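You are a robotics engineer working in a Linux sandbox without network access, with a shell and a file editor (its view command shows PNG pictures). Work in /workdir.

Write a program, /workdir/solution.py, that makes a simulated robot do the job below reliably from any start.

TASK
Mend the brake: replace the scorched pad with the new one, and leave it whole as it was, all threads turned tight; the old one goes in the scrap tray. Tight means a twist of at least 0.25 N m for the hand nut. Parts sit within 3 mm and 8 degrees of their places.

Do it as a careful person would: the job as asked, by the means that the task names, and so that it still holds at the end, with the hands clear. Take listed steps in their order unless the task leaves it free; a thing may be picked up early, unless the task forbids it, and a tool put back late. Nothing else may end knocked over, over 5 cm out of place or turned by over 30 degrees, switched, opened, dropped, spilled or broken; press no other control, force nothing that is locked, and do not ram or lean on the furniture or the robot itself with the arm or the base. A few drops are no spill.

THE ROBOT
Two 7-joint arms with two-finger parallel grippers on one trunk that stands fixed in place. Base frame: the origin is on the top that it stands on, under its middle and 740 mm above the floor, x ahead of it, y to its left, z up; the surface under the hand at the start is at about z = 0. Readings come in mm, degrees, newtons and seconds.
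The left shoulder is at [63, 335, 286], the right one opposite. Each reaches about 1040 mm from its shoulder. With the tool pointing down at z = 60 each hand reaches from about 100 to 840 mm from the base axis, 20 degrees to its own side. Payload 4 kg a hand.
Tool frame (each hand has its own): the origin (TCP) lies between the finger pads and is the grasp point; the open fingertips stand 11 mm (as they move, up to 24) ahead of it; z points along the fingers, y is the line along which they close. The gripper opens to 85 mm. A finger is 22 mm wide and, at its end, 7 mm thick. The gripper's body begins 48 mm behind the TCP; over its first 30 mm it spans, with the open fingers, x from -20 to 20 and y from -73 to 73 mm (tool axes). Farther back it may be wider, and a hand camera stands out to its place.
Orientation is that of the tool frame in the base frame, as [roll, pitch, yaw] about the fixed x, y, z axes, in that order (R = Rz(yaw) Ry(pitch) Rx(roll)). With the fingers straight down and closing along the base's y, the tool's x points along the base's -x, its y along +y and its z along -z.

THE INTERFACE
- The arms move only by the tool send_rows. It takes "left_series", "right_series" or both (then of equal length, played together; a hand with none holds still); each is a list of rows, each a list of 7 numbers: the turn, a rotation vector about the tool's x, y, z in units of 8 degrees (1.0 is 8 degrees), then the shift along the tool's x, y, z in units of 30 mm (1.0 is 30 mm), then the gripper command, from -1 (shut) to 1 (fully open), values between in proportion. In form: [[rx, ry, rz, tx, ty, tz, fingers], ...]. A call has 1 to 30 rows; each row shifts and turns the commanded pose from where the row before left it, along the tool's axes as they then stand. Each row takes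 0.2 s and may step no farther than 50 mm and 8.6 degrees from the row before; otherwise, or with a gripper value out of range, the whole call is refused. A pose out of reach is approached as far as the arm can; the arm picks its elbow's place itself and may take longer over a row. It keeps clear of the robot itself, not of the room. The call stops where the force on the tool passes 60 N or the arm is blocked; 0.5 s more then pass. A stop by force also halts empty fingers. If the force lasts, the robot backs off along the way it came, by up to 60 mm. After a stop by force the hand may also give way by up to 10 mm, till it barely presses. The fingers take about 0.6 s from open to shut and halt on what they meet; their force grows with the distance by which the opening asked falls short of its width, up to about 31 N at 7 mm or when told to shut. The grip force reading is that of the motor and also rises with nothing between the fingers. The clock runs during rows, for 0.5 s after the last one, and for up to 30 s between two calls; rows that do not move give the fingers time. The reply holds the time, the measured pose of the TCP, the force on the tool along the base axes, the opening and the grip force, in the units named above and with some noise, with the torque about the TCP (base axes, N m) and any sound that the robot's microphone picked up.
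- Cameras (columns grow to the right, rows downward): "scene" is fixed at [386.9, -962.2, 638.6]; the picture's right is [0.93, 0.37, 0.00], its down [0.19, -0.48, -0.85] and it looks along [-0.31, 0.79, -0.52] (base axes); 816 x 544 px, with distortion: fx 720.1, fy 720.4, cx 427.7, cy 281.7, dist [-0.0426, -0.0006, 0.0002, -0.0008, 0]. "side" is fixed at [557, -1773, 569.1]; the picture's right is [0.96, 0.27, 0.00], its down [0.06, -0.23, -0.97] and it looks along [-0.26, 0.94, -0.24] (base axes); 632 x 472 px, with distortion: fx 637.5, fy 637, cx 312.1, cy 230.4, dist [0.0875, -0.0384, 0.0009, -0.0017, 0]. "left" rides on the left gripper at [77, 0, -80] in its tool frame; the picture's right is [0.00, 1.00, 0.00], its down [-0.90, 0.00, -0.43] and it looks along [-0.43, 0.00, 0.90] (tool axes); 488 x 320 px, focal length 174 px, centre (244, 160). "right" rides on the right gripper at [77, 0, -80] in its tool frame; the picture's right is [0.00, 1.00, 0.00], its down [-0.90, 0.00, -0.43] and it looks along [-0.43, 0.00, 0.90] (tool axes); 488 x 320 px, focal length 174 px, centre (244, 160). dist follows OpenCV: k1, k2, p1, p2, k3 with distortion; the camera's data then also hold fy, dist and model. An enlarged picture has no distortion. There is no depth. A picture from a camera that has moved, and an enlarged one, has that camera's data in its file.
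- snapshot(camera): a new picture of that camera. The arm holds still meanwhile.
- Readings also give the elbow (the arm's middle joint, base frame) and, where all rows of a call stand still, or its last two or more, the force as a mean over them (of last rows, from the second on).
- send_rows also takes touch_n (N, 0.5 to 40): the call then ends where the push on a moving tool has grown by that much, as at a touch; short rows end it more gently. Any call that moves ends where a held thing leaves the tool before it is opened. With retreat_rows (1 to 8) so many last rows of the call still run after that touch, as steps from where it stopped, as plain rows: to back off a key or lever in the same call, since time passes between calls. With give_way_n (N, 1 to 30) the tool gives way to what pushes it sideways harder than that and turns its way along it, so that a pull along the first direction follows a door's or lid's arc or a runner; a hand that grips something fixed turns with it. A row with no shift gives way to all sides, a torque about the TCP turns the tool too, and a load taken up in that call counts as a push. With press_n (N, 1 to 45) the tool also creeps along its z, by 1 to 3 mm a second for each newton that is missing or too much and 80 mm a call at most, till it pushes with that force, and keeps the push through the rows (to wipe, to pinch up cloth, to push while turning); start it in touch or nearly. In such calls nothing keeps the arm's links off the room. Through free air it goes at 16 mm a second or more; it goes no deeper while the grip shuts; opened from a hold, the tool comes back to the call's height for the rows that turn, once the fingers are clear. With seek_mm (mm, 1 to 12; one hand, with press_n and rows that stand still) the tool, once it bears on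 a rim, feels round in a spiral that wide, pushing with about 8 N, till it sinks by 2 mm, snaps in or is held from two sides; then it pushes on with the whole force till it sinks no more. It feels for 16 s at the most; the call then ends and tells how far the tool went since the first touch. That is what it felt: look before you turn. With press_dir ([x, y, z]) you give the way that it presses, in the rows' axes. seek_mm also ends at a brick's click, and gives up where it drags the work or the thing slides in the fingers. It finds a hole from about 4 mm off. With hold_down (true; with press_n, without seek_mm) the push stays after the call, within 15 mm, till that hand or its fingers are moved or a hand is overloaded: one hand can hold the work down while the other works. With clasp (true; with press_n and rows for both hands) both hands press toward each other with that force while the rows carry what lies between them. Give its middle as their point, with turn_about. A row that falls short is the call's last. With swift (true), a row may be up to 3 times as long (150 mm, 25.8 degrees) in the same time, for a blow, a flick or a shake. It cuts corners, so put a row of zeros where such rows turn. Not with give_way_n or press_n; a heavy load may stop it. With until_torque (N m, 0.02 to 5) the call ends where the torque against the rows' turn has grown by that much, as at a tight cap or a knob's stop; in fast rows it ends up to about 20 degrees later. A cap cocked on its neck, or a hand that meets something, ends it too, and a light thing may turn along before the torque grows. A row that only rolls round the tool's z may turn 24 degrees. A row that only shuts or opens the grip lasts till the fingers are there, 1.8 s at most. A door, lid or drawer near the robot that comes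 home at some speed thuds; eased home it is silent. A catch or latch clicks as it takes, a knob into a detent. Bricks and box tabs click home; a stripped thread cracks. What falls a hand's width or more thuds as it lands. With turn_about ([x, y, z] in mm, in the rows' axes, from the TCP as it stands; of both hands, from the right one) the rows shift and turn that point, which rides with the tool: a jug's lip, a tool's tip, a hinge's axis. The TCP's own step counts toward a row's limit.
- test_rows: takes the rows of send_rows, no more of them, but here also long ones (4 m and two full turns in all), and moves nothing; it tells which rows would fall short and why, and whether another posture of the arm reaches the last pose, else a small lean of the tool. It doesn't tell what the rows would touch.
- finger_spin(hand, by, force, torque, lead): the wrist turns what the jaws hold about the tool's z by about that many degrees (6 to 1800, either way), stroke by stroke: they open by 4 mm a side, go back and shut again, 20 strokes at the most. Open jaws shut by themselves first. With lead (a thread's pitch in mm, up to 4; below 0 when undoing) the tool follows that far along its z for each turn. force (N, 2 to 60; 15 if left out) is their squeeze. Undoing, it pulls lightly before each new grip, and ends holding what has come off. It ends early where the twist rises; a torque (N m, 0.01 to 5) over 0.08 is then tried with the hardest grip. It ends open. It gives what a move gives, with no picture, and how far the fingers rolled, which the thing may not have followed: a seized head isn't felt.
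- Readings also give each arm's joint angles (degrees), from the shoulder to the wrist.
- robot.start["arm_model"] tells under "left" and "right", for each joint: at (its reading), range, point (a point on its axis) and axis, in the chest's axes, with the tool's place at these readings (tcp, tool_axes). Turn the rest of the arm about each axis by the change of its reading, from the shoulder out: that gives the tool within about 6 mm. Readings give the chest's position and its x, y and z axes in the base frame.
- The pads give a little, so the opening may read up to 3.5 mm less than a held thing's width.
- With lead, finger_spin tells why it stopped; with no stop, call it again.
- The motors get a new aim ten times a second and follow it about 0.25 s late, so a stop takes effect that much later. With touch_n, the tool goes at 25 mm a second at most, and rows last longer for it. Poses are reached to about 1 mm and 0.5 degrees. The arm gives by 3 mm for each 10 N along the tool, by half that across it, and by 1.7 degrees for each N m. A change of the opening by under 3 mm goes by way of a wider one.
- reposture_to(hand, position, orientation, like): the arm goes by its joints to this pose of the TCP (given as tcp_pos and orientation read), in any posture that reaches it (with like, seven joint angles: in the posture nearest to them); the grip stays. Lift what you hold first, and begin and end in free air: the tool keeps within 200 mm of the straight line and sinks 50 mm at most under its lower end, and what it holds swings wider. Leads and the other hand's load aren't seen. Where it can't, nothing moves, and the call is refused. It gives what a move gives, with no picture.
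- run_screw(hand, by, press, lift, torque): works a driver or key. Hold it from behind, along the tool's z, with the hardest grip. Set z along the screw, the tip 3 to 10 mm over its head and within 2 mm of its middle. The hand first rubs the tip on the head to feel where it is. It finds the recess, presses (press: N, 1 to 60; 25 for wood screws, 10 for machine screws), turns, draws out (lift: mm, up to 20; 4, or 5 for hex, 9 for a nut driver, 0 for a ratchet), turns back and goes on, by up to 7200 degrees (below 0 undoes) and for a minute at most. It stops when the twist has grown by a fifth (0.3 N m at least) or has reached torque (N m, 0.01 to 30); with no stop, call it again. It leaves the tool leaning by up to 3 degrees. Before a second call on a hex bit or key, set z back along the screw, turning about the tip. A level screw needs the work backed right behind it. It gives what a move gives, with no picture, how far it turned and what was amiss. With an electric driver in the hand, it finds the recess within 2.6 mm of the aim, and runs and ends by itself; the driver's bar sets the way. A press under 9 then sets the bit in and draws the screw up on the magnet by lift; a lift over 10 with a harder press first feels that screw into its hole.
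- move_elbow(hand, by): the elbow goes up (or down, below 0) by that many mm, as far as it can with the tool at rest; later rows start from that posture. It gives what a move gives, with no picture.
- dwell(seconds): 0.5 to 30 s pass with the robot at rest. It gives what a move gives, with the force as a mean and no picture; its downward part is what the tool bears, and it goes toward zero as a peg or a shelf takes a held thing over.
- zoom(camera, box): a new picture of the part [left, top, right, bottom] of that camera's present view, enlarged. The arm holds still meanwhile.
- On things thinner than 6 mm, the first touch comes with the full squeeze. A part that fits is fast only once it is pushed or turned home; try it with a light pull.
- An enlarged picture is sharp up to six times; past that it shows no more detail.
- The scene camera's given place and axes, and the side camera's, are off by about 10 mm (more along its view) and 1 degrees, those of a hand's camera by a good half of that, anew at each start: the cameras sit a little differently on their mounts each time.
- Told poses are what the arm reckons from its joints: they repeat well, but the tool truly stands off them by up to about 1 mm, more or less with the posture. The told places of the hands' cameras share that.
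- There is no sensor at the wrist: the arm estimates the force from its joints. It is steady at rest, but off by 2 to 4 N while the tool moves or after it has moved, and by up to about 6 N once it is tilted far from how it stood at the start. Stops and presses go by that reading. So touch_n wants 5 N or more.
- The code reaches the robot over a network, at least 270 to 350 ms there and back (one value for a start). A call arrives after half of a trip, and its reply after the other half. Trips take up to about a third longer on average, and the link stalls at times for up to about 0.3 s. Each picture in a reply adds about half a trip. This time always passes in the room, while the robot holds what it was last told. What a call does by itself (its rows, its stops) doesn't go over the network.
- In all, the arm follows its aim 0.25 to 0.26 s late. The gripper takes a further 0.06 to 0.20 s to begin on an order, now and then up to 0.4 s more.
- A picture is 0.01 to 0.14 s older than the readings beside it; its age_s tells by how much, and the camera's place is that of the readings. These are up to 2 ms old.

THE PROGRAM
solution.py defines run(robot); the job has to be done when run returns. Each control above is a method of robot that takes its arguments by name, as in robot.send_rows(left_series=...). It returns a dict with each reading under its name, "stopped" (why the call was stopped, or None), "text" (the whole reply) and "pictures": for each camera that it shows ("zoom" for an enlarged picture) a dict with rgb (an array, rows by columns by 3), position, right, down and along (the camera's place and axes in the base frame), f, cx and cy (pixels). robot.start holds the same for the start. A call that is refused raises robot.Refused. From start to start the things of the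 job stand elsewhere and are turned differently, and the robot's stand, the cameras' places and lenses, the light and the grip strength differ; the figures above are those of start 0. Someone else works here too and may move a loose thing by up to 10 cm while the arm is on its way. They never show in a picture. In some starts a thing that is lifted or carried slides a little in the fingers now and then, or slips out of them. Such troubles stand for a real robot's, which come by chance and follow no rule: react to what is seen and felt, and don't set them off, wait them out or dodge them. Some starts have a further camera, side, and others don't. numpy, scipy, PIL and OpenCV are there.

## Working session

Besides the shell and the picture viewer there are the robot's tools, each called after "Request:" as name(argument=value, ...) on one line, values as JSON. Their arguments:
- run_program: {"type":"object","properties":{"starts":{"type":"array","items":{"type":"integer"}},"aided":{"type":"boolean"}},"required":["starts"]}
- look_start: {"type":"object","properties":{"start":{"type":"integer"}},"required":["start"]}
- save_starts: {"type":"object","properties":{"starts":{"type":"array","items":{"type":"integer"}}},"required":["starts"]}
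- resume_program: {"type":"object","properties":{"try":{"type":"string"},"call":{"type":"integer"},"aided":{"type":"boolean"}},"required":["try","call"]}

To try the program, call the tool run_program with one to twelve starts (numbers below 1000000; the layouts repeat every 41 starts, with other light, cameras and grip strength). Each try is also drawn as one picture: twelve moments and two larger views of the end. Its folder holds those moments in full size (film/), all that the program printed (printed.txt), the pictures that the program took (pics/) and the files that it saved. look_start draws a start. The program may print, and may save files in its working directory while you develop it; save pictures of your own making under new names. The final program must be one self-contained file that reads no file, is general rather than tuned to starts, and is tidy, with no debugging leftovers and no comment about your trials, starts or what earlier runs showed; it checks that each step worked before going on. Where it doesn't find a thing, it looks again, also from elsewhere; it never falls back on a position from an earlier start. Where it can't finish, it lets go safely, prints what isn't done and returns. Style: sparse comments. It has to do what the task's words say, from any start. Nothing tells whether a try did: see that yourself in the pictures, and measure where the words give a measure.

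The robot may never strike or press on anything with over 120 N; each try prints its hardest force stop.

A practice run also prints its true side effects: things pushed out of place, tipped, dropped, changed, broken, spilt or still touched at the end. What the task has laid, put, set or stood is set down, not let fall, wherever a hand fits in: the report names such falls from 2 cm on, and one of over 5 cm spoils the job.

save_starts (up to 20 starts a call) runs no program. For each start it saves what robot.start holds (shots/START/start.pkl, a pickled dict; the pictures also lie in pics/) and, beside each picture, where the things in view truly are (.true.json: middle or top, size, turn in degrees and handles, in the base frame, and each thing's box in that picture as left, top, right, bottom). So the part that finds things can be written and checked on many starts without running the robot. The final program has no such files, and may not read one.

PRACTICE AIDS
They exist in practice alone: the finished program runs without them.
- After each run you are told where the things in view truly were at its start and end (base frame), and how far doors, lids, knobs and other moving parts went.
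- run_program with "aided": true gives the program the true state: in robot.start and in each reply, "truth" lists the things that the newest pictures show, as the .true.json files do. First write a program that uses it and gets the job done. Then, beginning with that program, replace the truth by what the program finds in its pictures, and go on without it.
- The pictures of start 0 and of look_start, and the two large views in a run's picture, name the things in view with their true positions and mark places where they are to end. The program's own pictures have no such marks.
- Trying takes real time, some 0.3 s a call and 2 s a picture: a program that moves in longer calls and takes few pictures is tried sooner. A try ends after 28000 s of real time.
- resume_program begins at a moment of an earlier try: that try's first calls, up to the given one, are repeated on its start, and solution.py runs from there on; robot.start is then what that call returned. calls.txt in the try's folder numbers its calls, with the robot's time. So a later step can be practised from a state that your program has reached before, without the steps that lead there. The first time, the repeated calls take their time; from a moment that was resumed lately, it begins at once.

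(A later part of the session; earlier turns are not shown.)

```bash
cd /workdir && cat src/c_room.py src/d_arm.py
```

```text
# ---------------------------------------------------------------- the room

def joined(a, b):
    """Distance to what two solids share, from the distances to each."""
    return np.hypot(np.maximum(a, 0), np.maximum(b, 0)) + np.minimum(np.maximum(a, b), 0)


def to_post(points, xy, radius, top):
    return joined(norm(points[..., :2] - xy[:2]) - radius, points[..., 2] - top)


def to_rectangle(points, place, half):
    beyond = abs(in_thing(points, place)[..., :2]) - half
    return joined(beyond[..., 0], beyond[..., 1])


def to_block(points, place, half, top):
    return joined(to_rectangle(points, place, half), points[..., 2] - top)


def to_rod(points, a, b, radius):
    t = np.clip(((points - a) * (b - a)).sum(-1) / ((b - a) ** 2).sum(-1), 0, 1)
    return norm(points - a - t[..., None] * (b - a)) - radius


def to_barrel(points, lie, radius, bottom, top):
    own = (points - lie.middle) @ lie.axes
    return joined(norm(own[..., :2]) - radius, np.maximum(bottom - own[..., 2], own[..., 2] - top))


def to_leaflet(points, place):
    x, y, z = np.moveaxis(in_thing(points, place), -1, 0)
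    slopes = [((s * y - LEAFLET_FOOT) * LEAFLET_TOP + z * run) / np.hypot(LEAFLET_TOP, run)
              for s, run in ((-1, LEAFLET_FOOT + LEAFLET_RIDGE), (1, LEAFLET_FOOT - LEAFLET_RIDGE))]
    return joined(abs(x) - LEAFLET_HALF, np.max(slopes + [z - LEAFLET_TOP], 0))


def to_mast(points):
    return np.min([to_post(points, np.zeros(2), 45, 90), to_block(points, np.array([-22.0, 0, 0]), (93, 28), 110),
                   to_rod(points, *MAST_ROD, 18)], 0)


def to_shoulder(points, shoulder):
    return np.minimum(to_post(points, shoulder, 47, shoulder[2]), norm(points - shoulder) - 60)


def highest_elbow(shoulder, wrist):
    reach = norm(wrist - shoulder)[..., None]
    ahead = (wrist - shoulder) / reach
    along = (UPPER_ARM ** 2 - FOREARM ** 2 + reach ** 2) / (2 * reach)
    above = UP - ahead[..., 2:] * ahead
    above /= norm(above)[..., None]
    return shoulder + along * ahead + np.sqrt(np.maximum(UPPER_ARM ** 2 - along ** 2, 0)) * above


SIDES = np.array([0.0, 90.0, 180.0, 270.0])


class Room:
    """What is known to be on the bench. The brake, the leaflet and the tray stand at [x, y, yaw]."""

    def __init__(self):
        self.shoulders = []
        self.brake = self.leaflet = self.tray = None
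        self.reach = None       # of the bench from the brake, to its four sides
        self.pocket = None      # the middle of the pad that is to be replaced
        self.sound_pads = None
        self.parts = {}
        self.lost = {}          # where each missing part was last known to be
        self.kept_free = []     # (for which part, spot, radius)

    @property
    def stud(self):
        return at(self.brake)

    def seat(self, part):
        return at(self.brake, part.seat) if part in STACK else self.pocket

    def seated(self, part):
        lie = self.parts[part]
        return self.seat(part) is not None and not lie.tilt and norm(lie.middle - self.seat(part)) < 3.5

    def on_brake(self, part):
        return norm(at(self.parts[part].middle) - self.stud) < DISC[0] + part.radius

    def in_tray(self, part):
        middle = self.parts[part].middle
        return to_rectangle(middle, self.tray, TRAY_HALF) < -8 and middle[2] < TRAY_RIM

    def lose(self, part, middle):
        self.parts.pop(part, None)
        self.lost[part] = middle

    def put(self, part, lie):
        self.lost.pop(part, None)
        self.parts[part] = lie
        resting = part.standoff(lie.tilt) + TRAY_FLOOR * self.in_tray(part)
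        if self.seated(part):
            self.parts[part] = Lie(self.seat(part))
        elif abs(lie.middle[2] - resting) < 7 and to_rectangle(lie.middle, self.brake, BASE_HALF) > part.radius:
            self.parts[part] = Lie(at(lie.middle, resting), lie.tilt, lie.towards)

    def could_rest(self, part, middles):
        """Whether the part would be on something, and not inside it."""
        gap = self.gap(middles, ["shaft"] * bool(part.bore))
        borne = np.minimum(self.gap(middles), middles[..., 2] - 2) < min(np.hypot(part.radius, part.half), 25) + 2
        return borne & (gap > part.half - 6.5) & (self.to_robot(middles) > 5)

    def to_robot(self, points):
        return np.min([to_mast(points)] + [to_shoulder(points, shoulder) for shoulder in self.shoulders], 0)

    def solids(self, points):
        """For each thing: what it is, its top, and how far the points are from it, less a margin."""
        yield "leaflet", LEAFLET_TOP, to_leaflet(points, self.leaflet) - 16
        yield "brake", BASE_TOP, to_block(points, self.brake, BASE_HALF, BASE_TOP + 2) - 2
        yield "brake", DISC[2], to_post(points, self.brake, DISC[0], DISC[2]) - 2
        for radius, _, top in SHAFT:
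            yield "shaft", top, to_post(points, self.brake, radius, top) - 3
        if self.sound_pads is None:
            yield "pads", PAD_TOP, to_post(points, self.brake, PLATE.radius, PAD_TOP) - 2
        else:
            for pad in self.sound_pads:
                yield "pads", PAD_TOP, to_post(points, pad, NEW_PAD.radius, PAD_TOP) - 2
        if self.tray is not None:
            wall = abs(to_rectangle(points, self.tray, TRAY_HALF) + 3) - 3
            yield "tray", TRAY_RIM, joined(wall, points[..., 2] - TRAY_RIM) - 3
        for part, lie in self.parts.items():
            for radius, bottom, top in part.barrels:
                summit = lie.middle[2] + (part.standoff(lie.tilt) if lie.tilt else top)
                yield part, summit, to_barrel(points, lie, radius, bottom, top) - 2.5

    def gap(self, points, skip=(), floor=0.0):
        """How far the points are from the things that rise above `floor`."""
        if self.brake is None:
            return points[..., 2] - LEAFLET_TOP - 10
        return np.min([np.where(top > floor, gap, np.inf) for thing, top, gap in self.solids(points)
                       if thing not in skip], 0)

    def before_wall(self, points):
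        """The wall runs along the back of the bench, behind the leaflet and both shoulders."""
        if self.brake is None:
            return points[..., 0] + 300
        limit = max(self.reach[1], in_thing(np.array(self.shoulders), self.brake)[:, 1].max() + 75)
        return limit - in_thing(points, self.brake)[..., 1]

    def footprints(self):
        """Points that must be on the bench, since something stands there."""
        feet = [circle(45, 0, 8) + at(xy) for xy in [(0, 0), *self.shoulders]]
        feet += [in_base(LEAFLET_SOLID, self.leaflet), in_base(rectangle(BASE_HALF, 0), self.brake)]
        return np.vstack(feet)

    def free_spots(self, part):
        """Middles for a part on the open bench, with the cost of each."""
        spots = square(450, 10, [3.0]) + self.stud
        inside = (self.reach - (spots - self.stud) @ level(self.brake[2] + SIDES).T).min(1) - part.radius
        gaps = [self.gap(spots), self.to_robot(spots) - 8, to_rectangle(spots, self.tray, TRAY_HALF) - 4]
        gaps += [to_post(spots, spot, radius, np.inf) for owner, spot, radius in self.kept_free if owner is not part]
        gap = np.min(gaps, 0) - part.radius
        cost = 0.3 * norm(spots - self.stud) + 2.5 * np.maximum(32 - gap, 0) + 0.8 * np.maximum(80 - inside, 0)
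        spots[:, 2] = part.half
        good = (inside > 0) & (gap > 5)
        return spots[good], cost[good]


# ---------------------------------------------------------------- the arms

HEADINGS = np.arange(-180.0, 180.0, 15.0)


@dataclass
class Hold:
    """A part in the fingers: its middle in the tool frame, and the lean that makes it upright."""
    part: Part
    offset: np.ndarray
    lean: float
    bumped: bool = False

    def poses(self, middles, headings, leans):
        """Tool poses that rest the part where it would stand at these middles: for each, each heading and lean."""
        index, heading, lean = grid(np.arange(len(middles)), headings, leans).T
        tcp = np.asarray(middles)[index.astype(int)] - tool_axes(heading, lean) @ self.offset
        tcp[:, 2] += self.part.standoff(lean - self.lean) - self.part.half
        return np.c_[tcp, heading, lean]

    def balls(self):
        rings = np.vstack([circle(r - 7, bottom + 7, int(r / 2.5)) for r, bottom, _ in self.part.barrels])
        return np.c_[rings @ tool_axes(0.0, self.lean) + self.offset, np.full(len(rings), 8.0)]


def grasps(part, middles, headings, leans, tilted=False):
    """Tool poses for gripping a part across its width: for each middle, each heading and lean."""
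    index, heading, lean = grid(np.arange(len(middles)), headings, leans).T
    depth = max(part.depth, 6.0) if tilted else part.depth - np.minimum(0.12 * abs(lean), part.depth)
    back = (tip_ahead(part.width) - depth) * np.ones(len(lean))
    return np.c_[np.asarray(middles)[index.astype(int)] - back[:, None] * tool_axes(heading, lean)[..., 2], heading, lean]


def righting(part, lie, heading):
    """The change of lean that sets a part upright, and how far it lies askew to the fingers."""
    axis = lie.axes[:, 2]
    angle = np.degrees(np.arctan2(level(heading) @ axis, axis[2]))
    askew = np.degrees(np.arcsin(np.minimum(abs(level(heading + 90) @ axis), 1)))
    return (wrap(2 * angle - 60) / 2 + 30 if part.reversible else wrap(angle - 60) + 60), askew


class Arm:
    def __init__(self, robot, readings, room, name):
        self.robot, self.readings, self.room, self.name = robot, readings, room, name
        model = robot.start["arm_model"][name]
        self.shoulder = at(model["point"][0]) + readings["chest position"]
        self.roll_sense = np.sign(model["axis"][6][2])
        self.other = self.hold = None
        self.opening = OPEN
        self.aim = self.tool()
        self.camera = HandCamera(robot.start["pictures"][name], self.aim[1])
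        room.shoulders.append(self.shoulder)

    def read(self, what):
        return np.array(self.readings[f"{self.name}_{what}"], float)

    @property
    def width(self):
        return float(self.read("gripper_width"))

    def tool(self):
        return Rotation.from_euler("xyz", self.read("orientation"), degrees=True).as_matrix(), self.read("tcp_pos")

    def pose(self, tool=None):
        axes, tcp = tool or self.tool()
        return np.r_[tcp, bearing(axes[:, 1]) + 90, np.degrees(np.arcsin(axes[2, 0]))]

    def held_middle(self):
        axes, tcp = self.tool()
        return tcp + axes @ self.hold.offset

    def picture(self, target=None, radius=0.0):
        """The whole view, or an enlarged one of what lies within `radius` of the target."""
        if target is None:
            return self.robot.snapshot(camera=self.name)["pictures"][self.name]
        axes, tcp = self.tool()
        return self.robot.zoom(camera=self.name, box=self.camera.box((target - tcp) @ axes, radius))["pictures"]["zoom"]

    def look(self, target=None, radius=75.0):
        return self.camera.view(self.picture(target, radius), self.width)

    def calibrate(self):
        axes, tcp = self.tool()
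        self.camera.calibrate(self.picture(tcp - 8 * axes[:, 2], 46), self.width)

    # ---- moving

    def row(self, turn=(0, 0, 0), shift=(0, 0, 0)):
        return [float(v) for v in (*np.divide(turn, 8), *np.divide(shift, 30), 2 * self.opening / OPEN - 1)]

    def rows_through(self, poses):
        rows, (axes, tcp) = [], self.aim
        for pose in poses:
            ahead = tool_axes(pose[3], pose[4])
            rows.append(self.row(Rotation.from_matrix(axes.T @ ahead).as_rotvec(degrees=True), (pose[:3] - tcp) @ axes))
            axes, tcp = ahead, pose[:3]
        return rows

    def rows_to(self, goal, step=40.0):
        start = self.pose(self.aim)
        change = np.r_[goal[:3] - start[:3], wrap(goal[3:] - start[3:])]
        count = int(max(norm(change[:3]) / step, norm(change[3:]) / 7.5)) + 1
        return self.rows_through(start + change * np.arange(1, count + 1)[:, None] / count)

    def rows_round(self, angle, rise):
        """Rows that turn the upright tool counter-clockwise, as seen from above, and raise it."""
        count = int(abs(angle) / 20.5) + 1
        return [self.row((0, 0, -angle / count), (0, 0, -rise / count))] * count

    def play(self, rows, **options):
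        self.readings.update(self.robot.send_rows(**{f"{self.name}_series": rows}, **options))

    def send(self, rows, **options):
        """Plays the rows; gives "touch" or "short" if they did not all run, else None."""
        for first in range(0, len(rows), 30):
            axes, tcp = start = self.aim
            self.play(rows[first:first + 30], **options)
            for row in np.array(rows[first:first + 30]):
                axes, tcp = axes @ rotation(8 * row[:3]), tcp + axes @ (30 * row[3:6])
            self.aim = axes, tcp
            stopped, short = self.readings["stopped"], "out of reach" in self.readings["text"]
            if stopped and "row's line" in stopped:
                way = (tcp - start[1]) / max(norm(tcp - start[1]), 1e-6)
                self.aim = axes, start[1] + way * ((self.tool()[1] - start[1]) @ way)
            elif stopped or short:
                self.aim = self.tool()
            if self.hold and self.width < 6:
                self.lose_hold()
            if stopped and not options:
                raise Trouble(f"the {self.name} arm was stopped: {stopped}")
            if stopped or short:
                return "touch" if stopped else "short"
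        return None

    def mend_drift(self):
        self.aim = self.aim[0], self.aim[1] + 0.3 * (self.tool()[1] - self.aim[1])

    def lose_hold(self):
        part = self.hold.part
        self.release(part.opening)
        self.aim = self.tool()
        raise Trouble(f"the {part.name} slipped out of the fingers")

    def line(self, goal, step=15.0):
        if self.send(self.rows_to(goal, step)):
            raise Trouble(f"the {self.name} hand fell short")

    def rise(self, by):
        self.line(raised(self.pose(self.aim), by))

    def feel_down(self, height, force=8.0):
        """Lowers the tool to this height or till it touches; gives how far above it the tool ended."""
        pose = self.pose(self.aim)
        if self.send(self.rows_to(raised(pose, height - pose[2]), 4.0), touch_n=force) == "short":
            raise Trouble(f"the {self.name} hand fell short")
        return self.pose()[2] - height

    def seek(self, width):
        self.send([self.row()] * 3, press_n=8, seek_mm=width, press_dir=[float(v) for v in -self.tool()[0][2]])
        self.aim = self.tool()

    def set_fingers(self, opening):
        self.opening = opening
        self.send([self.row()])

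    def take_hold(self, part, lie):
        axes, tcp = self.tool()
        heading, lean = self.pose(self.aim)[3:]
        self.hold = Hold(part, (lie.middle - tcp) @ axes * [1, 0, 1], lean + righting(part, lie, heading)[0])
        del self.room.parts[part]

    def release(self, opening):
        """Opens the fingers. The part counts as lost till it is seen again."""
        self.room.lose(self.hold.part, self.held_middle())
        self.hold, self.opening = None, opening
        self.play([self.row()])

    def raise_elbow(self):
        axes, tcp = self.tool()
        if self.read("elbow")[2] < highest_elbow(self.shoulder, tcp - WRIST * axes[:, 2])[2] - 20:
            self.readings.update(self.robot.move_elbow(hand=self.name, by=300))

    # ---- planning

    def to_arm(self, points):
        axes, tcp = self.tool()
        elbow, wrist = self.read("elbow"), tcp - WRIST * axes[:, 2]
        return np.min([to_rod(points, self.shoulder, elbow, 50), to_rod(points, elbow, wrist, 50),
                       to_rod(points, wrist, tcp, 60),
                       to_rod(points, tcp - 70 * axes[:, 2], tcp - 150 * axes[:, 2], 100)], 0)

    def balls(self, opening):
        return np.vstack([hand_balls(opening), self.hold.balls()]) if self.hold else hand_balls(opening)

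    def clearance(self, poses, balls, skip=(), floor=0.0):
        """The least room to spare, in reach and round the arm, at each pose."""
        axes, tcp = tool_axes(poses[:, 3], poses[:, 4]), poses[:, :3]
        hand, radii = tcp[:, None] + balls[:, :3] @ axes.transpose(0, 2, 1), balls[:, 3]
        wrist = tcp - WRIST * axes[..., 2]
        elbow = highest_elbow(self.shoulder, wrist)
        links = ([self.shoulder + t * (elbow - self.shoulder) for t in (0.4, 0.6, 0.8, 1.0)]
                 + [elbow + t * (wrist - elbow) for t in (0.25, 0.5, 0.75)])
        points = np.concatenate([hand, np.stack(links, 1)], 1)
        gaps = [self.room.gap(points, skip, floor), self.room.before_wall(points), to_mast(points) - 4,
                to_shoulder(points, self.other.shoulder) - 2]
        if "arm" not in skip:
            gaps.append(self.other.to_arm(points) - 2)
        around = np.min(gaps, 0) - np.r_[radii, np.full(len(links), 50.0)]
        own = np.minimum(to_shoulder(hand, self.shoulder), to_rod(hand, self.shoulder, elbow[:, None], 50)) - radii
        over_bench = (hand[..., 2] - radii)[:, radii > 10].min(1) - 8
        reach = norm(wrist - self.shoulder)
        bend = np.degrees(np.arccos(np.clip(((wrist - elbow) * axes[..., 2]).sum(1) / FOREARM, -1, 1)))
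        twist = wrap(poses[:, 3] - bearing(wrist - self.shoulder))
        return np.min([around.min(1), own.min(1) - 2, np.where(over_bench < 0, over_bench, np.inf),
                       reach - 248, 728 - reach, 2 * (114 - bend), 168 - abs(twist)], 0)

    def spare(self, goals, rise, opening, skip=()):
        """The empty hand's clearance on the way down to each goal; what lies under the fingertips is no matter."""
        balls, heights = hand_balls(opening), np.linspace(0, rise, 1 + int(rise / 30 + 0.9))
        floor = (goals[:, 2:3] + tool_axes(goals[:, 3], goals[:, 4])[:, 2] @ balls[:, :3].T - balls[:, 3]).min(1)
        return np.min([self.clearance(raised(goals, by), balls, skip, floor[:, None] + 1) for by in heights], 0)

    def polar(self, pose):
        """[radius, azimuth, z, twist, lean] about the arm's base."""
        out = pose[:2] - self.shoulder[:2]
        return np.array([norm(out), bearing(out), pose[2], wrap(pose[3] - bearing(out)), pose[4]])

    def trail(self, knots, step):
        """Poses through polar knots, at most `step` mm and a fifth as many degrees apart."""
        points = []
        for a, b in zip(knots, knots[1:]):
            d = b - a
            length = norm([d[0], np.radians(d[1]) * max(a[0], b[0]), d[2]])
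            count = int(np.ceil(max(length, 5 * np.hypot(d[1] + d[3], d[4])) / step - 1e-3))
            points += [a + d * (i + 1) / count for i in range(count)]
        radius, azimuth, z, twist, lean = np.array(points or knots[-1:]).T
        return np.c_[self.shoulder[:2] + radius[:, None] * level(azimuth)[:, :2], z, azimuth + twist, lean]

    def routes(self, goal, barred):
        """Clear routes that shun the barred poses: up, over and down if that will do, else by a third place."""
        a, b = self.polar(self.pose(self.aim)), self.polar(goal)
        roll = self.roll_sense * self.read("joint angles")[6]
        a[3] = roll + wrap(a[3] - roll)

        def mixed(place, z, turn):
            return np.r_[place[:2], z, turn[3:]]

        def shapes():
            lowest = max(a[2], b[2])
            for z in [lowest] + [z for z in (80, 110, 150, 190, 240, 300, 370) if z > lowest + 10]:
                up, over = mixed(a, z, a), mixed(b, z, b)
                yield from ([up, over], [up, mixed(a, z, b), over], [up, mixed(b, z, a), over])
            chance = np.random.default_rng(0)
            for spread in np.linspace(0.3, 1.3, 150):
                via = (a + b) / 2 + spread * chance.normal(size=5) * [90, 12, 0, 60, 5]
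                za, via[2], zb = chance.uniform([a[2], lowest, b[2]], lowest + 160 * spread)
                yield [mixed(a, za, a), mixed(via, via[2], a if chance.random() < 0.5 else via), via, mixed(b, zb, b)]

        def clear(knots, least):
            return all(self.clearance(self.trail(knots, step), balls).min() > least - 2 for step in (60, 14))

        balls = self.balls(max(self.width, self.opening))
        ends = self.clearance(np.array([self.pose(self.aim), goal]), balls)
        least = np.clip(ends.min(), 1.0, 7.0)
        for shape in shapes():
            route = self.trail([a, *shape, b], 39)
            if not near_any(route[1:-1], barred) and clear([*shape, b], least) and clear([a, shape[0]], min(ends[0], least)):
                yield route

    def shortfalls(self, poses):
        """Those of the poses that the arm says it would not reach in passing through them."""
        poses = poses[::-len(poses) // 30][::-1]
        text = self.robot.test_rows(**{f"{self.name}_series": self.rows_through(poses)})["text"]
        rows = text.partition("would fall short")[2].partition("(")[0]
        return [poses[int(row) - 1] for row in re.findall(r"\d+", rows)]

    def detour(self, spots):
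        """The cost of places that the mast cuts off from this arm."""
        return 400.0 * (np.sign(self.shoulder[1]) * bearing(spots[:, :2] - self.shoulder[:2]) < -106)

    def ranked(self, goals, cost, rise, opening, skip):
        """The goals that are clear, the best first."""
        twist = wrap(goals[:, 3] - bearing(goals[:, :2] - self.shoulder[:2]))
        cost = cost + 0.08 * abs(twist - self.polar(self.pose())[3]) + 0.04 * abs(twist) + self.detour(goals)
        order, found = np.argsort(cost), []
        for some in np.array_split(order, len(order) // 600 + 1):
            spare = self.spare(goals[some], rise, opening, skip)
            found += [(cost[i] + 2.5 * max(22 - s, 0), i) for i, s in zip(some, spare) if s > 0]
            if len(found) > 150:
                break
        return goals[[i for _, i in sorted(found)]]

    def travel(self, goals, rise):
        """Goes to `rise` above the first goal that a route leads to and gives that goal; None if there is none."""
        self.raise_elbow()
        failed, barred = [], []
        for goal in goals:
            if len(failed) > 14 or near_any(goal[None], failed):
                continue
            for route in islice(self.routes(raised(goal, rise), barred), 7):
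                short = self.shortfalls(np.vstack([route, goal]))
                if not short and not self.send(self.rows_through(route)):
                    self.mend_drift()
                    return goal
                if not short or norm(short[-1] - goal) < 1e-6:
                    break
                barred += short
            failed.append(goal)
        return None

    def approach(self, goals, cost=0.0, rise=0.0, opening=None, skip=()):
        """Goes to `rise` above the best goal that can be reached and gives that goal; None if there is none."""
        opening = self.hold.part.opening if self.hold else opening or self.opening
        goals = self.ranked(goals, cost, rise, opening, skip)
        if not len(goals):
            return None
        self.opening = SHUT if self.hold else opening
        goal = self.travel(goals, rise)
        if goal is None and self.travel(goals[:20], rise + 100) is not None:
            goal = self.travel(goals, rise)
        if not self.hold and abs(self.width - opening) > 4:
            self.set_fingers(opening)
        return goal

    def go(self, *args, **options):
        goal = self.approach(*args, **options)
        if goal is None:
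            raise Trouble(f"the {self.name} arm finds no way there")
        return goal

    def stand_aside(self, places):
        """Moves hand and elbow away from where the other arm is to work."""
        here = self.polar(self.pose())
        radius, azimuth, twist = grid([320, 400, 480], span(160, 10), [np.clip(here[3], -140, 140)]).T
        tcp = at(self.shoulder, 305) + radius[:, None] * level(azimuth)
        elbow = highest_elbow(self.shoulder, tcp + WRIST * UP)
        off = [norm(p[:, None, :2] - np.array(places)[:, :2]).min(1) for p in (elbow, tcp)]
        cost = 0.25 * abs(azimuth - here[1]) - np.minimum(off[0], 350) - 0.5 * np.minimum(off[1], 450)
        self.go(np.c_[tcp, azimuth + twist, 0 * twist], cost)
        self.raise_elbow()


def near_any(poses, others):
    return any(((norm(poses[:, :3] - other[:3]) < 30) & (norm(wrap(poses[:, 3:] - other[3:]) * [1, 4]) < 20)).any()
               for other in others)
```

```bash
cd /workdir && cat src/e_look.py src/f_job.py
```

```text
# ---------------------------------------------------------------- looking

HIGH, LOW = 300.0, 190.0


class Lookout:
    """Finds the things and keeps the room up to date."""

    def __init__(self, robot):
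        self.robot, self.room = robot, Room()
        readings = dict(robot.start)
        left, right = self.arms = [Arm(robot, readings, self.room, name) for name in ("left", "right")]
        left.other, right.other = right, left
        self.main = self.arm = left
        self.views = []         # wide ones, of the search in hand
        self.viewpoints = []
        self.just_found = set()

    def use(self, arm, *places):
        if arm is not self.arm:
            self.arm.stand_aside([self.room.stud, *places])
            self.arm = arm

    def fixed_views(self):
        names = [name for name in ("scene", "side") if name in self.robot.start["pictures"]]
        return [View(self.robot.snapshot(camera=name)["pictures"][name]) for name in names]

    def of_bench(self, view):
        for solid in (in_base(LEAFLET_SOLID, self.room.leaflet), *MAST_SOLIDS):
            view.hide(solid)
        return view

    def overlook(self, target, height):
        """Brings a hand's camera over a place, to see it from a new side; tells whether it could."""
        for arm in (self.arm, self.arm.other)[:1 if self.arm.hold else 2]:
            goals, cost = self.lookouts(arm, target, height)
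            if not (arm.spare(goals, 0, arm.opening, ["arm"]) > 0).any():
                continue
            self.use(arm, target)
            if arm.approach(goals, cost) is not None:
                axes, tcp = arm.tool()
                self.viewpoints.append((target, tcp + axes @ HAND_CAMERA))
                return True
        return False

    def lookouts(self, arm, target, height):
        """Tool poses from which the hand's camera sees a place, and their costs."""
        goals = grid(span(280, 40) + target[0], span(280, 40) + target[1], [height, height + 60], HEADINGS[::2], [0.0])
        axes = tool_axes(goals[:, 3], goals[:, 4])
        ray = goals[:, :3] + axes @ HAND_CAMERA - target
        right, down, along = np.einsum("ni,nij->jn", -ray, axes @ HAND_CAMERA_AXES)
        framed = (abs(right) < 0.7 * along) & (-0.6 * along < down) & (down < -0.05 * along)
        goals, ray = goals[framed], ray[framed]
        line = target + np.linspace(0.1, 0.9, 12)[:, None] * ray[:, None]
        blocked = np.min([self.room.to_robot(line), self.room.gap(line, ["shaft", *STACK[1:]]) + 12], (0, 2)) < 12

        def angle_to(way):
            return np.degrees(np.arccos(np.clip(ray @ way / norm(ray) / norm(way), -1, 1)))

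        cost = 1.5 * abs(angle_to(UP) - 18) + 0.3 * goals[:, 2] + 200 * blocked + 0.05 * norm(goals[:, :3] - arm.pose()[:3])
        for seen, eye in self.viewpoints:
            if norm(seen - target) < 40:
                cost += 4 * np.maximum(38 - angle_to(eye - target), 0)
        return goals, cost

    def widen_search(self, place):
        """Adds a view of the bench round a place, from a new side."""
        self.overlook(at(place, 20), HIGH)
        self.views = self.views[-8:] + [self.of_bench(self.arm.look())]

    # ---- the brake, the leaflet, the bench and the tray

    def survey(self):
        pictures = self.robot.start["pictures"]
        self.views = [View(pictures[name]) for name in ("scene", "side") if name in pictures]
        for arm in self.arms:
            arm.camera.calibrate(pictures[arm.name], arm.width)
            self.views.append(arm.camera.view(pictures[arm.name], arm.width))
        homes, tried = [arm.pose() for arm in self.arms], []

        def untried(spots):
            return np.prod([norm(spots - spot) > 70 for spot in tried], 0)

        for x, turn in ((250, 0), (330, 70), (200, -70), (330, 140), (200, -140)):
            for arm, (_, y, _, heading, _) in zip(self.arms, homes):
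                goals = grid(x + span(40, 40), np.clip(y, -500, 500) + span(40, 40), [380], heading + turn + span(20, 20), [0])
                arm.approach(goals, norm(goals - goals.mean(0)))
                arm.calibrate()
            self.views += [arm.look() for arm in self.arms] + self.fixed_views()
            for near in vote(self.views, brake_look, untried):
                if self.place_brake(near):
                    return
                tried.append(near)
        raise Trouble("the brake is not in sight")

    def look_round(self, spot):
        arm, views = self.main, []
        out = bearing(spot - arm.shoulder)
        for twist in np.sign(arm.polar(arm.pose())[3]) * np.array([115, 0, -115]):
            back, across, turn = grid(np.arange(0.0, 220, 40), span(80, 40), span(30, 10)).T
            tcp = at(spot, HIGH + 5) - back[:, None] * level(out) + across[:, None] * level(out + 90)
            if arm.approach(np.c_[tcp, out + twist + turn, 0 * turn], 0.3 * np.hypot(back, across) + abs(turn)) is not None:
                views.append(arm.look())
        return views

    def place_brake(self, near):
        room = self.room
        self.main = self.arm = max(self.arms, key=lambda arm: norm(at(arm.shoulder) - near))
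        self.main.other.stand_aside([near])
        close = self.look_round(near)
        self.views += close + self.fixed_views()
        results = [align(view, WHOLE_BRAKE, near, 45, 5, np.arange(0.0, 90, 7.5)) for view in close]
        brake, met = max(results, key=lambda result: result[1], default=(None, 0))
        if met < 0.5:
            return False
        room.leaflet = find_leaflet(self.views, brake)
        brake[2] += 90 * np.round(wrap(room.leaflet[2] - brake[2]) / 90)
        room.brake = brake
        self.views = [self.of_bench(view) for view in self.views]
        by_hand = [view for view in self.views if not view.fixed]
        room.reach = np.array([bench_reach(by_hand, brake, side, room.footprints()) for side in SIDES])
        room.parts = {part: Lie(room.seat(part)) for part in STACK}
        return True

    def tray_in(self, views):
        """Looks for the tray in these views; tells whether it is there."""
        for near in vote(views, tray_look, count=2):
            results = [measure_tray(view, near) for view in views
                       if not view.fixed and view.share("red", near + patch(30, 20)) > 0.4]
            tray, merit = max(results, key=lambda result: result[1], default=(None, 0))
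            if merit > 0.3:
                self.room.tray = tray
                return True
        return False

    def find_tray(self):
        for _ in range(4):
            if self.views and self.tray_in(self.views):
                return
            self.views += [self.of_bench(view) for view in self.fixed_views()]
            self.widen_search((vote(self.views, tray_look) or [self.room.stud])[0])
        raise Trouble("the scrap tray is not in sight")

    def centre_on_nut(self):
        """Sights the nut from two sides, which tells the stud's place from the error in the camera's."""
        arm, room, rows, places = self.main, self.room, [], []
        goals = raised(grasps(NUT, [room.seat(NUT)], HEADINGS, [0.0]), 45)
        for side in (90, -90):
            arm.go(goals, abs(wrap(HEADINGS - bearing(room.stud - arm.shoulder) - side)), opening=NUT.opening)
            seen = measure_shifted(arm.look(room.seat(NUT)), NUT, room.parts[NUT], 10)
            if seen is None:
                raise Trouble("the hand nut is not in sight")
            rows.append(np.c_[np.eye(2), arm.tool()[0][:2, :2]])
            places.append(seen.middle[:2])
        solved = np.linalg.lstsq(np.vstack(rows + [0.2 * np.eye(4)[2:]]), np.r_[(*places, [0, 0])], rcond=None)[0]
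        room.brake[:2] = solved[:2]
        arm.camera.eye = arm.camera.eye - at(solved[2:])
        room.parts.update({part: Lie(room.seat(part)) for part in STACK})

    def find_scorched_pad(self):
        arm, room = self.main, self.room
        self.use(arm)
        self.overlook(at(room.brake, PAD_TOP), 165)
        view = arm.look(at(room.brake, 35), 90)
        place, met = align(view, OPEN_BRAKE, room.stud, 2, 2, np.arange(0.0, 60, 3))
        pads = in_base(POCKETS, at(room.brake, place[2]))
        sound = view.share("orange", pads[:, None] + patch(9, NEW_PAD.half))
        if met < 0.4 or np.sort(sound)[1] - sound.min() < 0.3:
            raise Trouble("no scorched pad stands out")
        room.pocket, room.sound_pads = pads[sound.argmin()], np.delete(pads, sound.argmin(), 0)
        room.parts[OLD_PAD] = Lie(room.pocket)

    # ---- the loose parts

    def find(self, part):
        """Searches for a lost part: where its colour shows, where it last was, and on the brake."""
        room, last, tried = self.room, at(self.room.lost[part]), []

        def likely(spots):
            high = spots + 15 * UP
            return (room.gap(high, ["tray"]) > 0) * (room.to_robot(high) > 0) * np.exp(-norm(spots - last) / 300)

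        if self.viewpoints:
            self.views += [self.of_bench(view) for view in self.fixed_views()]
        self.widen_search(last)
        for near in vote(self.views, part_look(part), likely, 2) + [last, room.stud]:
            if any(norm(near - spot) < 25 for spot in tried):
                continue
            tried.append(near)
            lie = self.examine(part, near)
            if lie:
                room.put(part, lie)
                self.just_found.add(part)
                self.views, self.viewpoints = [], []
                return
        raise Trouble(f"the {part.name} is not to be found")

    def examine(self, part, near):
        """The lie of a part that rests on anything near this place, from two sides; None if it is not there."""
        target, views = at(near, 30), []
        for _ in range(2):
            if not self.overlook(target, LOW):
                return None
            views.append(self.arm.look(target, 90 + part.radius))
        middles = square(60, 4, np.arange(part.half, 125, 4)) + near
        lie = measure_tumbled(views, part, middles[self.room.could_rest(part, middles)])
        return lie if lie and self.room.could_rest(part, lie.middle + square(2, 2, span(2, 2))).any() else None

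    def sight(self, part, lie, half=12.0, least=0.45):
        """Measures a part from close above. It is lost if it is not within `half` of this lie."""
        seen = measure_shifted(self.arm.look(lie.middle), part, lie, half, least)
        trusted = part in self.just_found
        self.just_found.discard(part)
        if not seen and not trusted:
            self.room.lose(part, lie.middle)
            raise Trouble(f"the {part.name} is not where it should be")
        self.room.put(part, seen or lie)


# ---------------------------------------------------------------- handling

HOVER = 38.0
OVER_SHAFT = 119.0
LEANS = np.array([0.0, -6, 6, -12, 12, -18, 18, -24, 24, -29])
TILTS = span(40, 8)


class Handler(Lookout):
    """Picks parts up and sets them down."""

    def __init__(self, robot):
        super().__init__(robot)
        self.seat_grasps = {}
        self.snags = {}

    def seat_headings(self, part):
        if part in STACK:
            return HEADINGS
        return (bearing(self.room.pocket - self.room.stud) + grid([0, 180], span(4, 4)).sum(1))

    def way_in(self, part, middle):
        """How far above its place a part has to be brought, and what the fingers rightly come close to."""
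        if norm(at(middle) - self.room.stud) < min(part.radius, 20) + 8:
            return max(OVER_SHAFT + part.half - middle[2], 12.0), [part, "shaft"]
        in_pocket = self.room.pocket is not None and norm(middle - self.room.pocket) < 3.5
        return HOVER, [part] + ["pads"] * bool(in_pocket)

    def pick(self, part, leans):
        """Takes a part from where it lies; False if this arm cannot get at it."""
        arm, room = self.arm, self.room
        lie, seated = room.parts[part], room.seated(part)
        headings = self.seat_headings(part) if seated else lie.towards + HEADINGS
        leans = [lean for lean in leans if not seated or abs(lean) <= (0 if part in STACK else 12)]
        goals = grasps(part, [lie.middle], headings, leans, lie.tilt > 30)
        turn, askew = righting(part, lie, goals[:, 3])
        cost = 3 * abs(goals[:, 4] + turn) + 5 * askew
        for heading in self.snags.get(part, ()):
            cost += 80 * (abs(wrap(2 * (goals[:, 3] - heading))) < 50)
        rise, skip = self.way_in(part, lie.middle)
        goal = arm.approach(goals, cost, rise, part.opening, skip)
        if goal is None:
            return False
        if not seated:
            self.sight(part, lie)
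            goal[:3] += room.parts[part].middle - lie.middle
            arm.line(raised(goal, rise))
        self.grip(part, goal, rise)
        if seated:
            self.seat_grasps[part] = goal
        if arm.send(arm.rows_to(raised(goal, rise), 5.0), touch_n=22):
            arm.release(part.opening)
            arm.line(raised(goal, rise))
            raise Trouble(f"the {part.name} does not come free")
        return True

    def grip(self, part, goal, rise):
        arm, lie = self.arm, self.room.parts[part]
        if arm.feel_down(goal[2]) < 4:
            arm.set_fingers(SHUT)
            if arm.width > 8 if lie.tilt else abs(arm.width - part.width) < 4:
                arm.take_hold(part, lie)
                return
            arm.set_fingers(part.opening)
        self.snags.setdefault(part, []).append(goal[3])
        self.room.lose(part, lie.middle)
        arm.line(raised(goal, rise))
        raise Trouble(f"the fingers did not get hold of the {part.name}")

    def take(self, part):
        """Takes a part with whichever hand gets at it."""
        for arm in (self.main, self.main.other):
            self.use(arm, self.room.parts[part].middle)
            if self.pick(part, LEANS):
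                return
        self.room.lose(part, self.room.parts[part].middle)
        raise Trouble(f"the {part.name} is out of reach")

    def fetch(self, arm, part, leans):
        """Gets a part into this hand, by way of a better place if need be."""
        for _ in range(4):
            lie = self.room.parts[part]
            self.use(arm, lie.middle)
            if (part is OLD_PAD or not lie.tilt) and self.pick(part, leans):
                return
            self.take(part)
            self.set_aside(arm, leans[0])
        raise Trouble(f"the {part.name} cannot be brought within reach")

    def parking(self, part, taker, lean):
        """Free spots that the arm in use reaches and where the taker can grip the part again, with their costs."""
        spots, cost = self.room.free_spots(part)
        cost = cost + taker.detour(spots)
        order, good = np.argsort(cost), []

        def spare(arm, some, leans):
            goals = grasps(part, spots[some], HEADINGS[::2], leans)
            return arm.spare(goals, HOVER, part.opening, [part, "arm"]).reshape(len(some), -1).max(1)

        for some in np.array_split(order, len(order) // 60 + 1) if len(order) else ():
            least = spare(taker, some, [lean])
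            if self.arm is not taker:
                cost[some] += self.arm.detour(spots[some])
                least = np.minimum(least, spare(self.arm, some, [0.0]))
            good += [(cost[i] + 2 * max(20 - s, 0), i) for i, s in zip(some, least) if s > 5]
            if len(good) > 80:
                break
        if not good:
            raise Trouble(f"there is no room for the {part.name}")
        cost, index = zip(*sorted(good)[:80])
        return spots[list(index)], np.array(cost)

    def carry(self, middles, cost, rise):
        """Brings the held part over the best of these places, as upright as can be; None if there is no way."""
        hold = self.arm.hold
        goals = hold.poses(middles, HEADINGS, np.clip(hold.lean, -30, 60) + TILTS)
        cost = np.repeat(cost, len(goals) // len(middles)) + 0.2 * hold.part.radius * abs(goals[:, 4] - hold.lean)
        return self.arm.approach(goals, cost, rise)

    def lay_down(self, goal, rise, floor=0.0):
        """Lowers the held part till it rests, lets go and looks at it."""
        arm, hold = self.arm, self.arm.hold
        early = arm.feel_down(goal[2] - 10, 7) - 10
        spot = at(arm.held_middle(), floor + hold.part.half)
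        if not -7 < early < (18 if hold.bumped else 7):
            hold.bumped = True
            self.room.kept_free.append((None, spot, 20.0))
            arm.line(raised(goal, rise))
            raise Trouble(f"the {hold.part.name} does not come to rest there")
        arm.release(hold.part.opening)
        arm.line(raised(goal, rise))
        self.sight(hold.part, Lie(spot), 20)

    def set_aside(self, taker, lean=0.0):
        part = self.arm.hold.part
        goal = self.carry(*self.parking(part, taker, lean), HOVER)
        if goal is None:
            raise Trouble(f"there is no way to set the {part.name} down")
        self.lay_down(goal, HOVER)

    def start_afresh(self):
        """Empties the hand and finds what is lost."""
        if self.arm.hold:
            self.set_aside(self.arm)
        elif self.arm.opening == SHUT:
            self.arm.set_fingers(NUT.opening)
        for part in list(self.room.lost):
            self.find(part)

    def let_go(self):
        arm = self.arm
        if arm.hold:
            arm.feel_down(0.0)
            arm.release(arm.hold.part.opening)
        arm.set_fingers(max(arm.opening, NUT.opening))
        arm.rise(max(LOW - arm.pose()[2], 0.0))


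# ---------------------------------------------------------------- the job

TIGHT = 0.6
PULL = 6.0
TRIES = 8


class Job(Handler):
    def __init__(self, robot):
        super().__init__(robot)
        self.threaded = True

    # ---- the nut

    @property
    def nut_height(self):
        return self.room.parts[NUT].middle[2]

    def nut_poses(self, headings):
        return grasps(NUT, [at(self.room.brake, self.nut_height)], headings, [0.0])

    def swing(self):
        """The headings between which the hand can turn the nut."""
        headings = bearing(self.room.stud - self.main.shoulder) + span(150, 5)
        spare = self.main.spare(grasps(NUT, [self.room.seat(NUT)], headings, [0.0]), 45, NUT.opening, [NUT, "shaft"])
        for count in range(37, 8, -2):
            worst = np.lib.stride_tricks.sliding_window_view(spare, count).min(1)
            merit = np.minimum(worst, 25) - 0.1 * abs(np.arange(len(worst)) - len(worst) / 2)
            if worst.max() > (8 if count > 19 else 2):
                first = np.where(worst > 2, merit, -99).argmax()
                return headings[first], headings[first + count - 1]
        raise Trouble("there is no room to turn the nut")

    def angle_to(self, heading):
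        """How far the hand has to turn to get to this heading, the way that its wrist can."""
        out = bearing(self.room.stud - self.main.shoulder)
        return wrap(heading - out) - wrap(self.main.pose(self.main.aim)[3] - out)

    def reach_nut(self, first, last):
        arm = self.main
        self.use(arm)
        goals = self.nut_poses(np.linspace(first, last, 10))
        goal = arm.go(goals, abs(goals[:, 3] - first), 45, NUT.opening, [NUT, "shaft"])
        if arm.feel_down(goal[2]) > 4:
            arm.line(raised(goal, 45))
            self.room.lose(NUT, self.room.parts[NUT].middle)
            raise Trouble("the fingers do not get round the hand nut")

    def return_stroke(self, heading):
        arm = self.main
        arm.opening = NUT.opening
        rows = [arm.row()] + arm.rows_to(self.nut_poses([arm.pose(arm.aim)[3]])[0])
        arm.send(rows + arm.rows_round(self.angle_to(heading), 0.0))
        arm.mend_drift()

    def stroke(self, heading, push=0.0, **options):
        """Grips the nut and turns it to the heading; gives how far it turned and how the call ended."""
        arm, angle = self.main, self.angle_to(heading)
        arm.opening = SHUT
        rows = [arm.row()] + [arm.row(shift=(0, 0, push))] * bool(push) + arm.rows_round(angle, PITCH * angle / 360)
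        ended = arm.send(rows, **options)
        if abs(arm.width - NUT.width) > 4:
            raise Trouble("the fingers are not round the hand nut")
        return angle - self.angle_to(heading), ended

    def nut_turned(self, angle):
        self.room.parts[NUT] = Lie(at(self.room.brake, min(self.nut_height + PITCH * angle / 360, THREAD_START)))

    def nut_follows_pull(self):
        arm, height = self.main, self.main.pose()[2]
        arm.send([arm.row(shift=(0, 0, arm.aim[1][2] - height - PULL))] + [arm.row()] * 3)
        return arm.pose()[2] - height > 0.55 * PULL

    def unscrew(self):
        arm, (low, high) = self.main, self.swing()
        self.reach_nut(low, high)
        left_to_turn = 360 * ((THREAD_START - self.nut_height) / PITCH + 3)
        while left_to_turn > 0:
            self.return_stroke(low)
            angle, ended = self.stroke(high)
            if angle < 20:
                raise Trouble("the hand cannot turn the nut")
            left_to_turn -= angle
            self.nut_turned(angle)
            if ended:
                high = low + angle - 8
            below = arm.pose()[2] - THREAD_START
            if self.nut_height > THREAD_START - 1.2 and self.nut_follows_pull():
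                self.threaded = False
                arm.take_hold(NUT, Lie(arm.pose()[:3] - below * UP))
                arm.rise(OVER_SHAFT + NUT.half - THREAD_START - PULL)
                return
        raise Trouble("the nut does not come off")

    def start_thread(self):
        arm, (low, high) = self.main, self.swing()
        self.fetch(arm, NUT, [0.0])
        headings = np.linspace(low + 30, high, 8)
        hover = self.lower_onto(NUT, at(self.room.brake, THREAD_START), headings, high - headings, 5)
        angle, _ = self.stroke(low, push=4.0)
        if self.nut_follows_pull():
            arm.rise(hover[2] - arm.pose()[2])
            raise Trouble("the nut has not caught the thread")
        arm.hold, self.threaded = None, True
        self.room.parts[NUT] = Lie(at(self.room.brake, THREAD_START + PITCH * angle / 360))

    def screw_down(self):
        arm, (low, high) = self.main, self.swing()
        if self.threaded:
            self.reach_nut(high, low)
        else:
            self.start_thread()
        stalls = 0
        while self.nut_height > NUT.seat - 2:
            self.return_stroke(high)
            angle, ended = self.stroke(low, until_torque=0.4)
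            self.nut_turned(angle)
            if ended and self.nut_height < NUT.seat + 2.5:
                break
            stalls += bool(ended)
            if ended == "short":
                low = high + min(angle + 8, -30)
            if stalls > 3:
                arm.set_fingers(NUT.opening)
                self.unscrew()
                raise Trouble("the nut binds before it is home")
        self.return_stroke((low + high) / 2)

    def tighten(self):
        arm = self.main
        self.screw_down()
        for _ in range(5):
            arm.readings.update(self.robot.finger_spin(hand=arm.name, by=540, force=40, torque=TIGHT, lead=PITCH))
            arm.aim, arm.opening = arm.tool(), max(arm.width, NUT.width + 8)
            if "rose to the torque" in (arm.readings["stopped"] or ""):
                break
        else:
            raise Trouble("the nut does not get tight")
        arm.rise(45)
        self.sight(NUT, Lie(self.room.seat(NUT)))
        if not self.room.seated(NUT):
            raise Trouble("the nut is tight but not home")

    # ---- the other parts

    def make_room(self):
        self.room.kept_free.append((PLATE, self.parking(PLATE, self.main, 0.0)[0][0], PLATE.radius))

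    def find_new_pad(self):
        if NEW_PAD not in self.room.parts:
            self.room.lose(NEW_PAD, self.room.stud)
            self.find(NEW_PAD)

    def take_off(self, part):
        if not self.room.on_brake(part):
            return
        if part is NUT and self.threaded:
            self.unscrew()
        else:
            self.take(part)
        self.set_aside(self.main)

    def over_tray(self):
        """Brings the held part over the tray, wherever that now stands; None if this arm has no way there."""
        room, rise = self.room, HOVER + TRAY_RIM
        for _ in range(3):
            tray = room.tray
            spots = in_base(grid(span(24, 12), span(12, 12), [TRAY_FLOOR + OLD_PAD.half]), tray)
            crowded = room.gap(spots, ["tray"]) < OLD_PAD.radius + 2
            goal = self.carry(spots, 0.6 * norm(spots - spots.mean(0)) + 500 * crowded, rise)
            if goal is None:
                return None
            self.views = [self.of_bench(self.arm.look())]
            self.find_tray()
            self.views, self.viewpoints = [], []
            if norm(raised(goal, rise)[:3] - self.arm.pose()[:3]) < 5 and norm(
                    (room.tray - tray) * [1, 1, 0]) < 5 and abs(wrap(2 * (room.tray[2] - tray[2]))) < 10:
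                return goal
        raise Trouble("the scrap tray does not stay put")

    def scrap(self):
        for arm in (self.main, self.main.other):
            if self.room.in_tray(OLD_PAD):
                return
            self.fetch(arm, OLD_PAD, LEANS)
            goal = self.over_tray()
            if goal is None:
                self.set_aside(arm.other)
            else:
                self.lay_down(goal, HOVER + TRAY_RIM, TRAY_FLOOR)
        if not self.room.in_tray(OLD_PAD):
            raise Trouble("the scorched pad is not in the tray")

    def lower_onto(self, part, middle, headings, cost, slack):
        """Brings the held part down to its place, feeling for the way in; gives the pose above it."""
        arm = self.main
        rise, skip = self.way_in(part, middle)
        goal = arm.go(arm.hold.poses([middle], headings, [arm.hold.lean]), cost, rise, skip=skip)
        early = arm.feel_down(goal[2] - 6, 9) - 6
        if early > slack / 4:
            arm.seek(5 if part is NEW_PAD else 7)
            early = arm.feel_down(goal[2] - 6, 9) - 6
        if early > slack:
            arm.rise(rise - early)
            raise Trouble(f"the {part.name} does not go into its place")
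        return raised(goal, rise)

    def put_in(self, part):
        arm, room = self.main, self.room
        if room.seated(part):
            return
        *_, heading, lean = self.seat_grasps[OLD_PAD if part is NEW_PAD else part]
        self.fetch(arm, part, [lean])
        headings = self.seat_headings(part)
        hover = self.lower_onto(part, room.seat(part), headings, 0.3 * abs(wrap(headings - heading)), 7)
        home = arm.held_middle()[2] < part.seat + 3
        arm.release(part.opening)
        arm.rise(hover[2] - arm.pose()[2])
        if home:
            self.sight(part, Lie(room.seat(part)), least=0.3)
        else:
            self.find(part)
        if not room.seated(part):
            raise Trouble(f"the {part.name} does not sit in its place")

    def check_tray(self):
        lie = self.room.parts[OLD_PAD]
        if self.overlook(lie.middle, LOW):
            self.tray_in([self.of_bench(self.arm.look())])
            self.sight(OLD_PAD, lie)
        self.scrap()

    def steps(self):
        return ([("find the brake", self.survey), ("find the scrap tray", self.find_tray),
                 ("find the new pad", self.find_new_pad), ("find room for the parts", self.make_room),
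                 ("centre on the nut", self.centre_on_nut)]
                + [(f"take off the {part.name}", self.take_off, part) for part in STACK[::-1]]
                + [("pick out the scorched pad", self.find_scorched_pad), ("put it in the scrap tray", self.scrap)]
                + [(f"put in the {part.name}", self.put_in, part) for part in (NEW_PAD, *STACK[:-1])]
                + [("screw the hand nut tight", self.tighten), ("check the scrap tray", self.check_tray),
                   ("move the hand clear", self.let_go)])

    def achieve(self, step, *args):
        """Tries a step till it has worked; tells whether it has."""
        for _ in range(TRIES):
            try:
                self.start_afresh()
                step(*args)
                return True
            except (Trouble, self.robot.Refused, ValueError) as trouble:
                print(f"Setback: {trouble}.")
        return False


def run(robot):
    job = Job(robot)
    steps = job.steps()
    while steps and job.achieve(*steps[0][1:]):
        del steps[0]
    if not steps:
        print("The brake is mended.")
        return
    print("Not done:", "; ".join(name for name, *_ in steps))
    try:
        job.let_go()
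    except (Trouble, robot.Refused) as trouble:
        print(f"The hand is not clear: {trouble}.")
```

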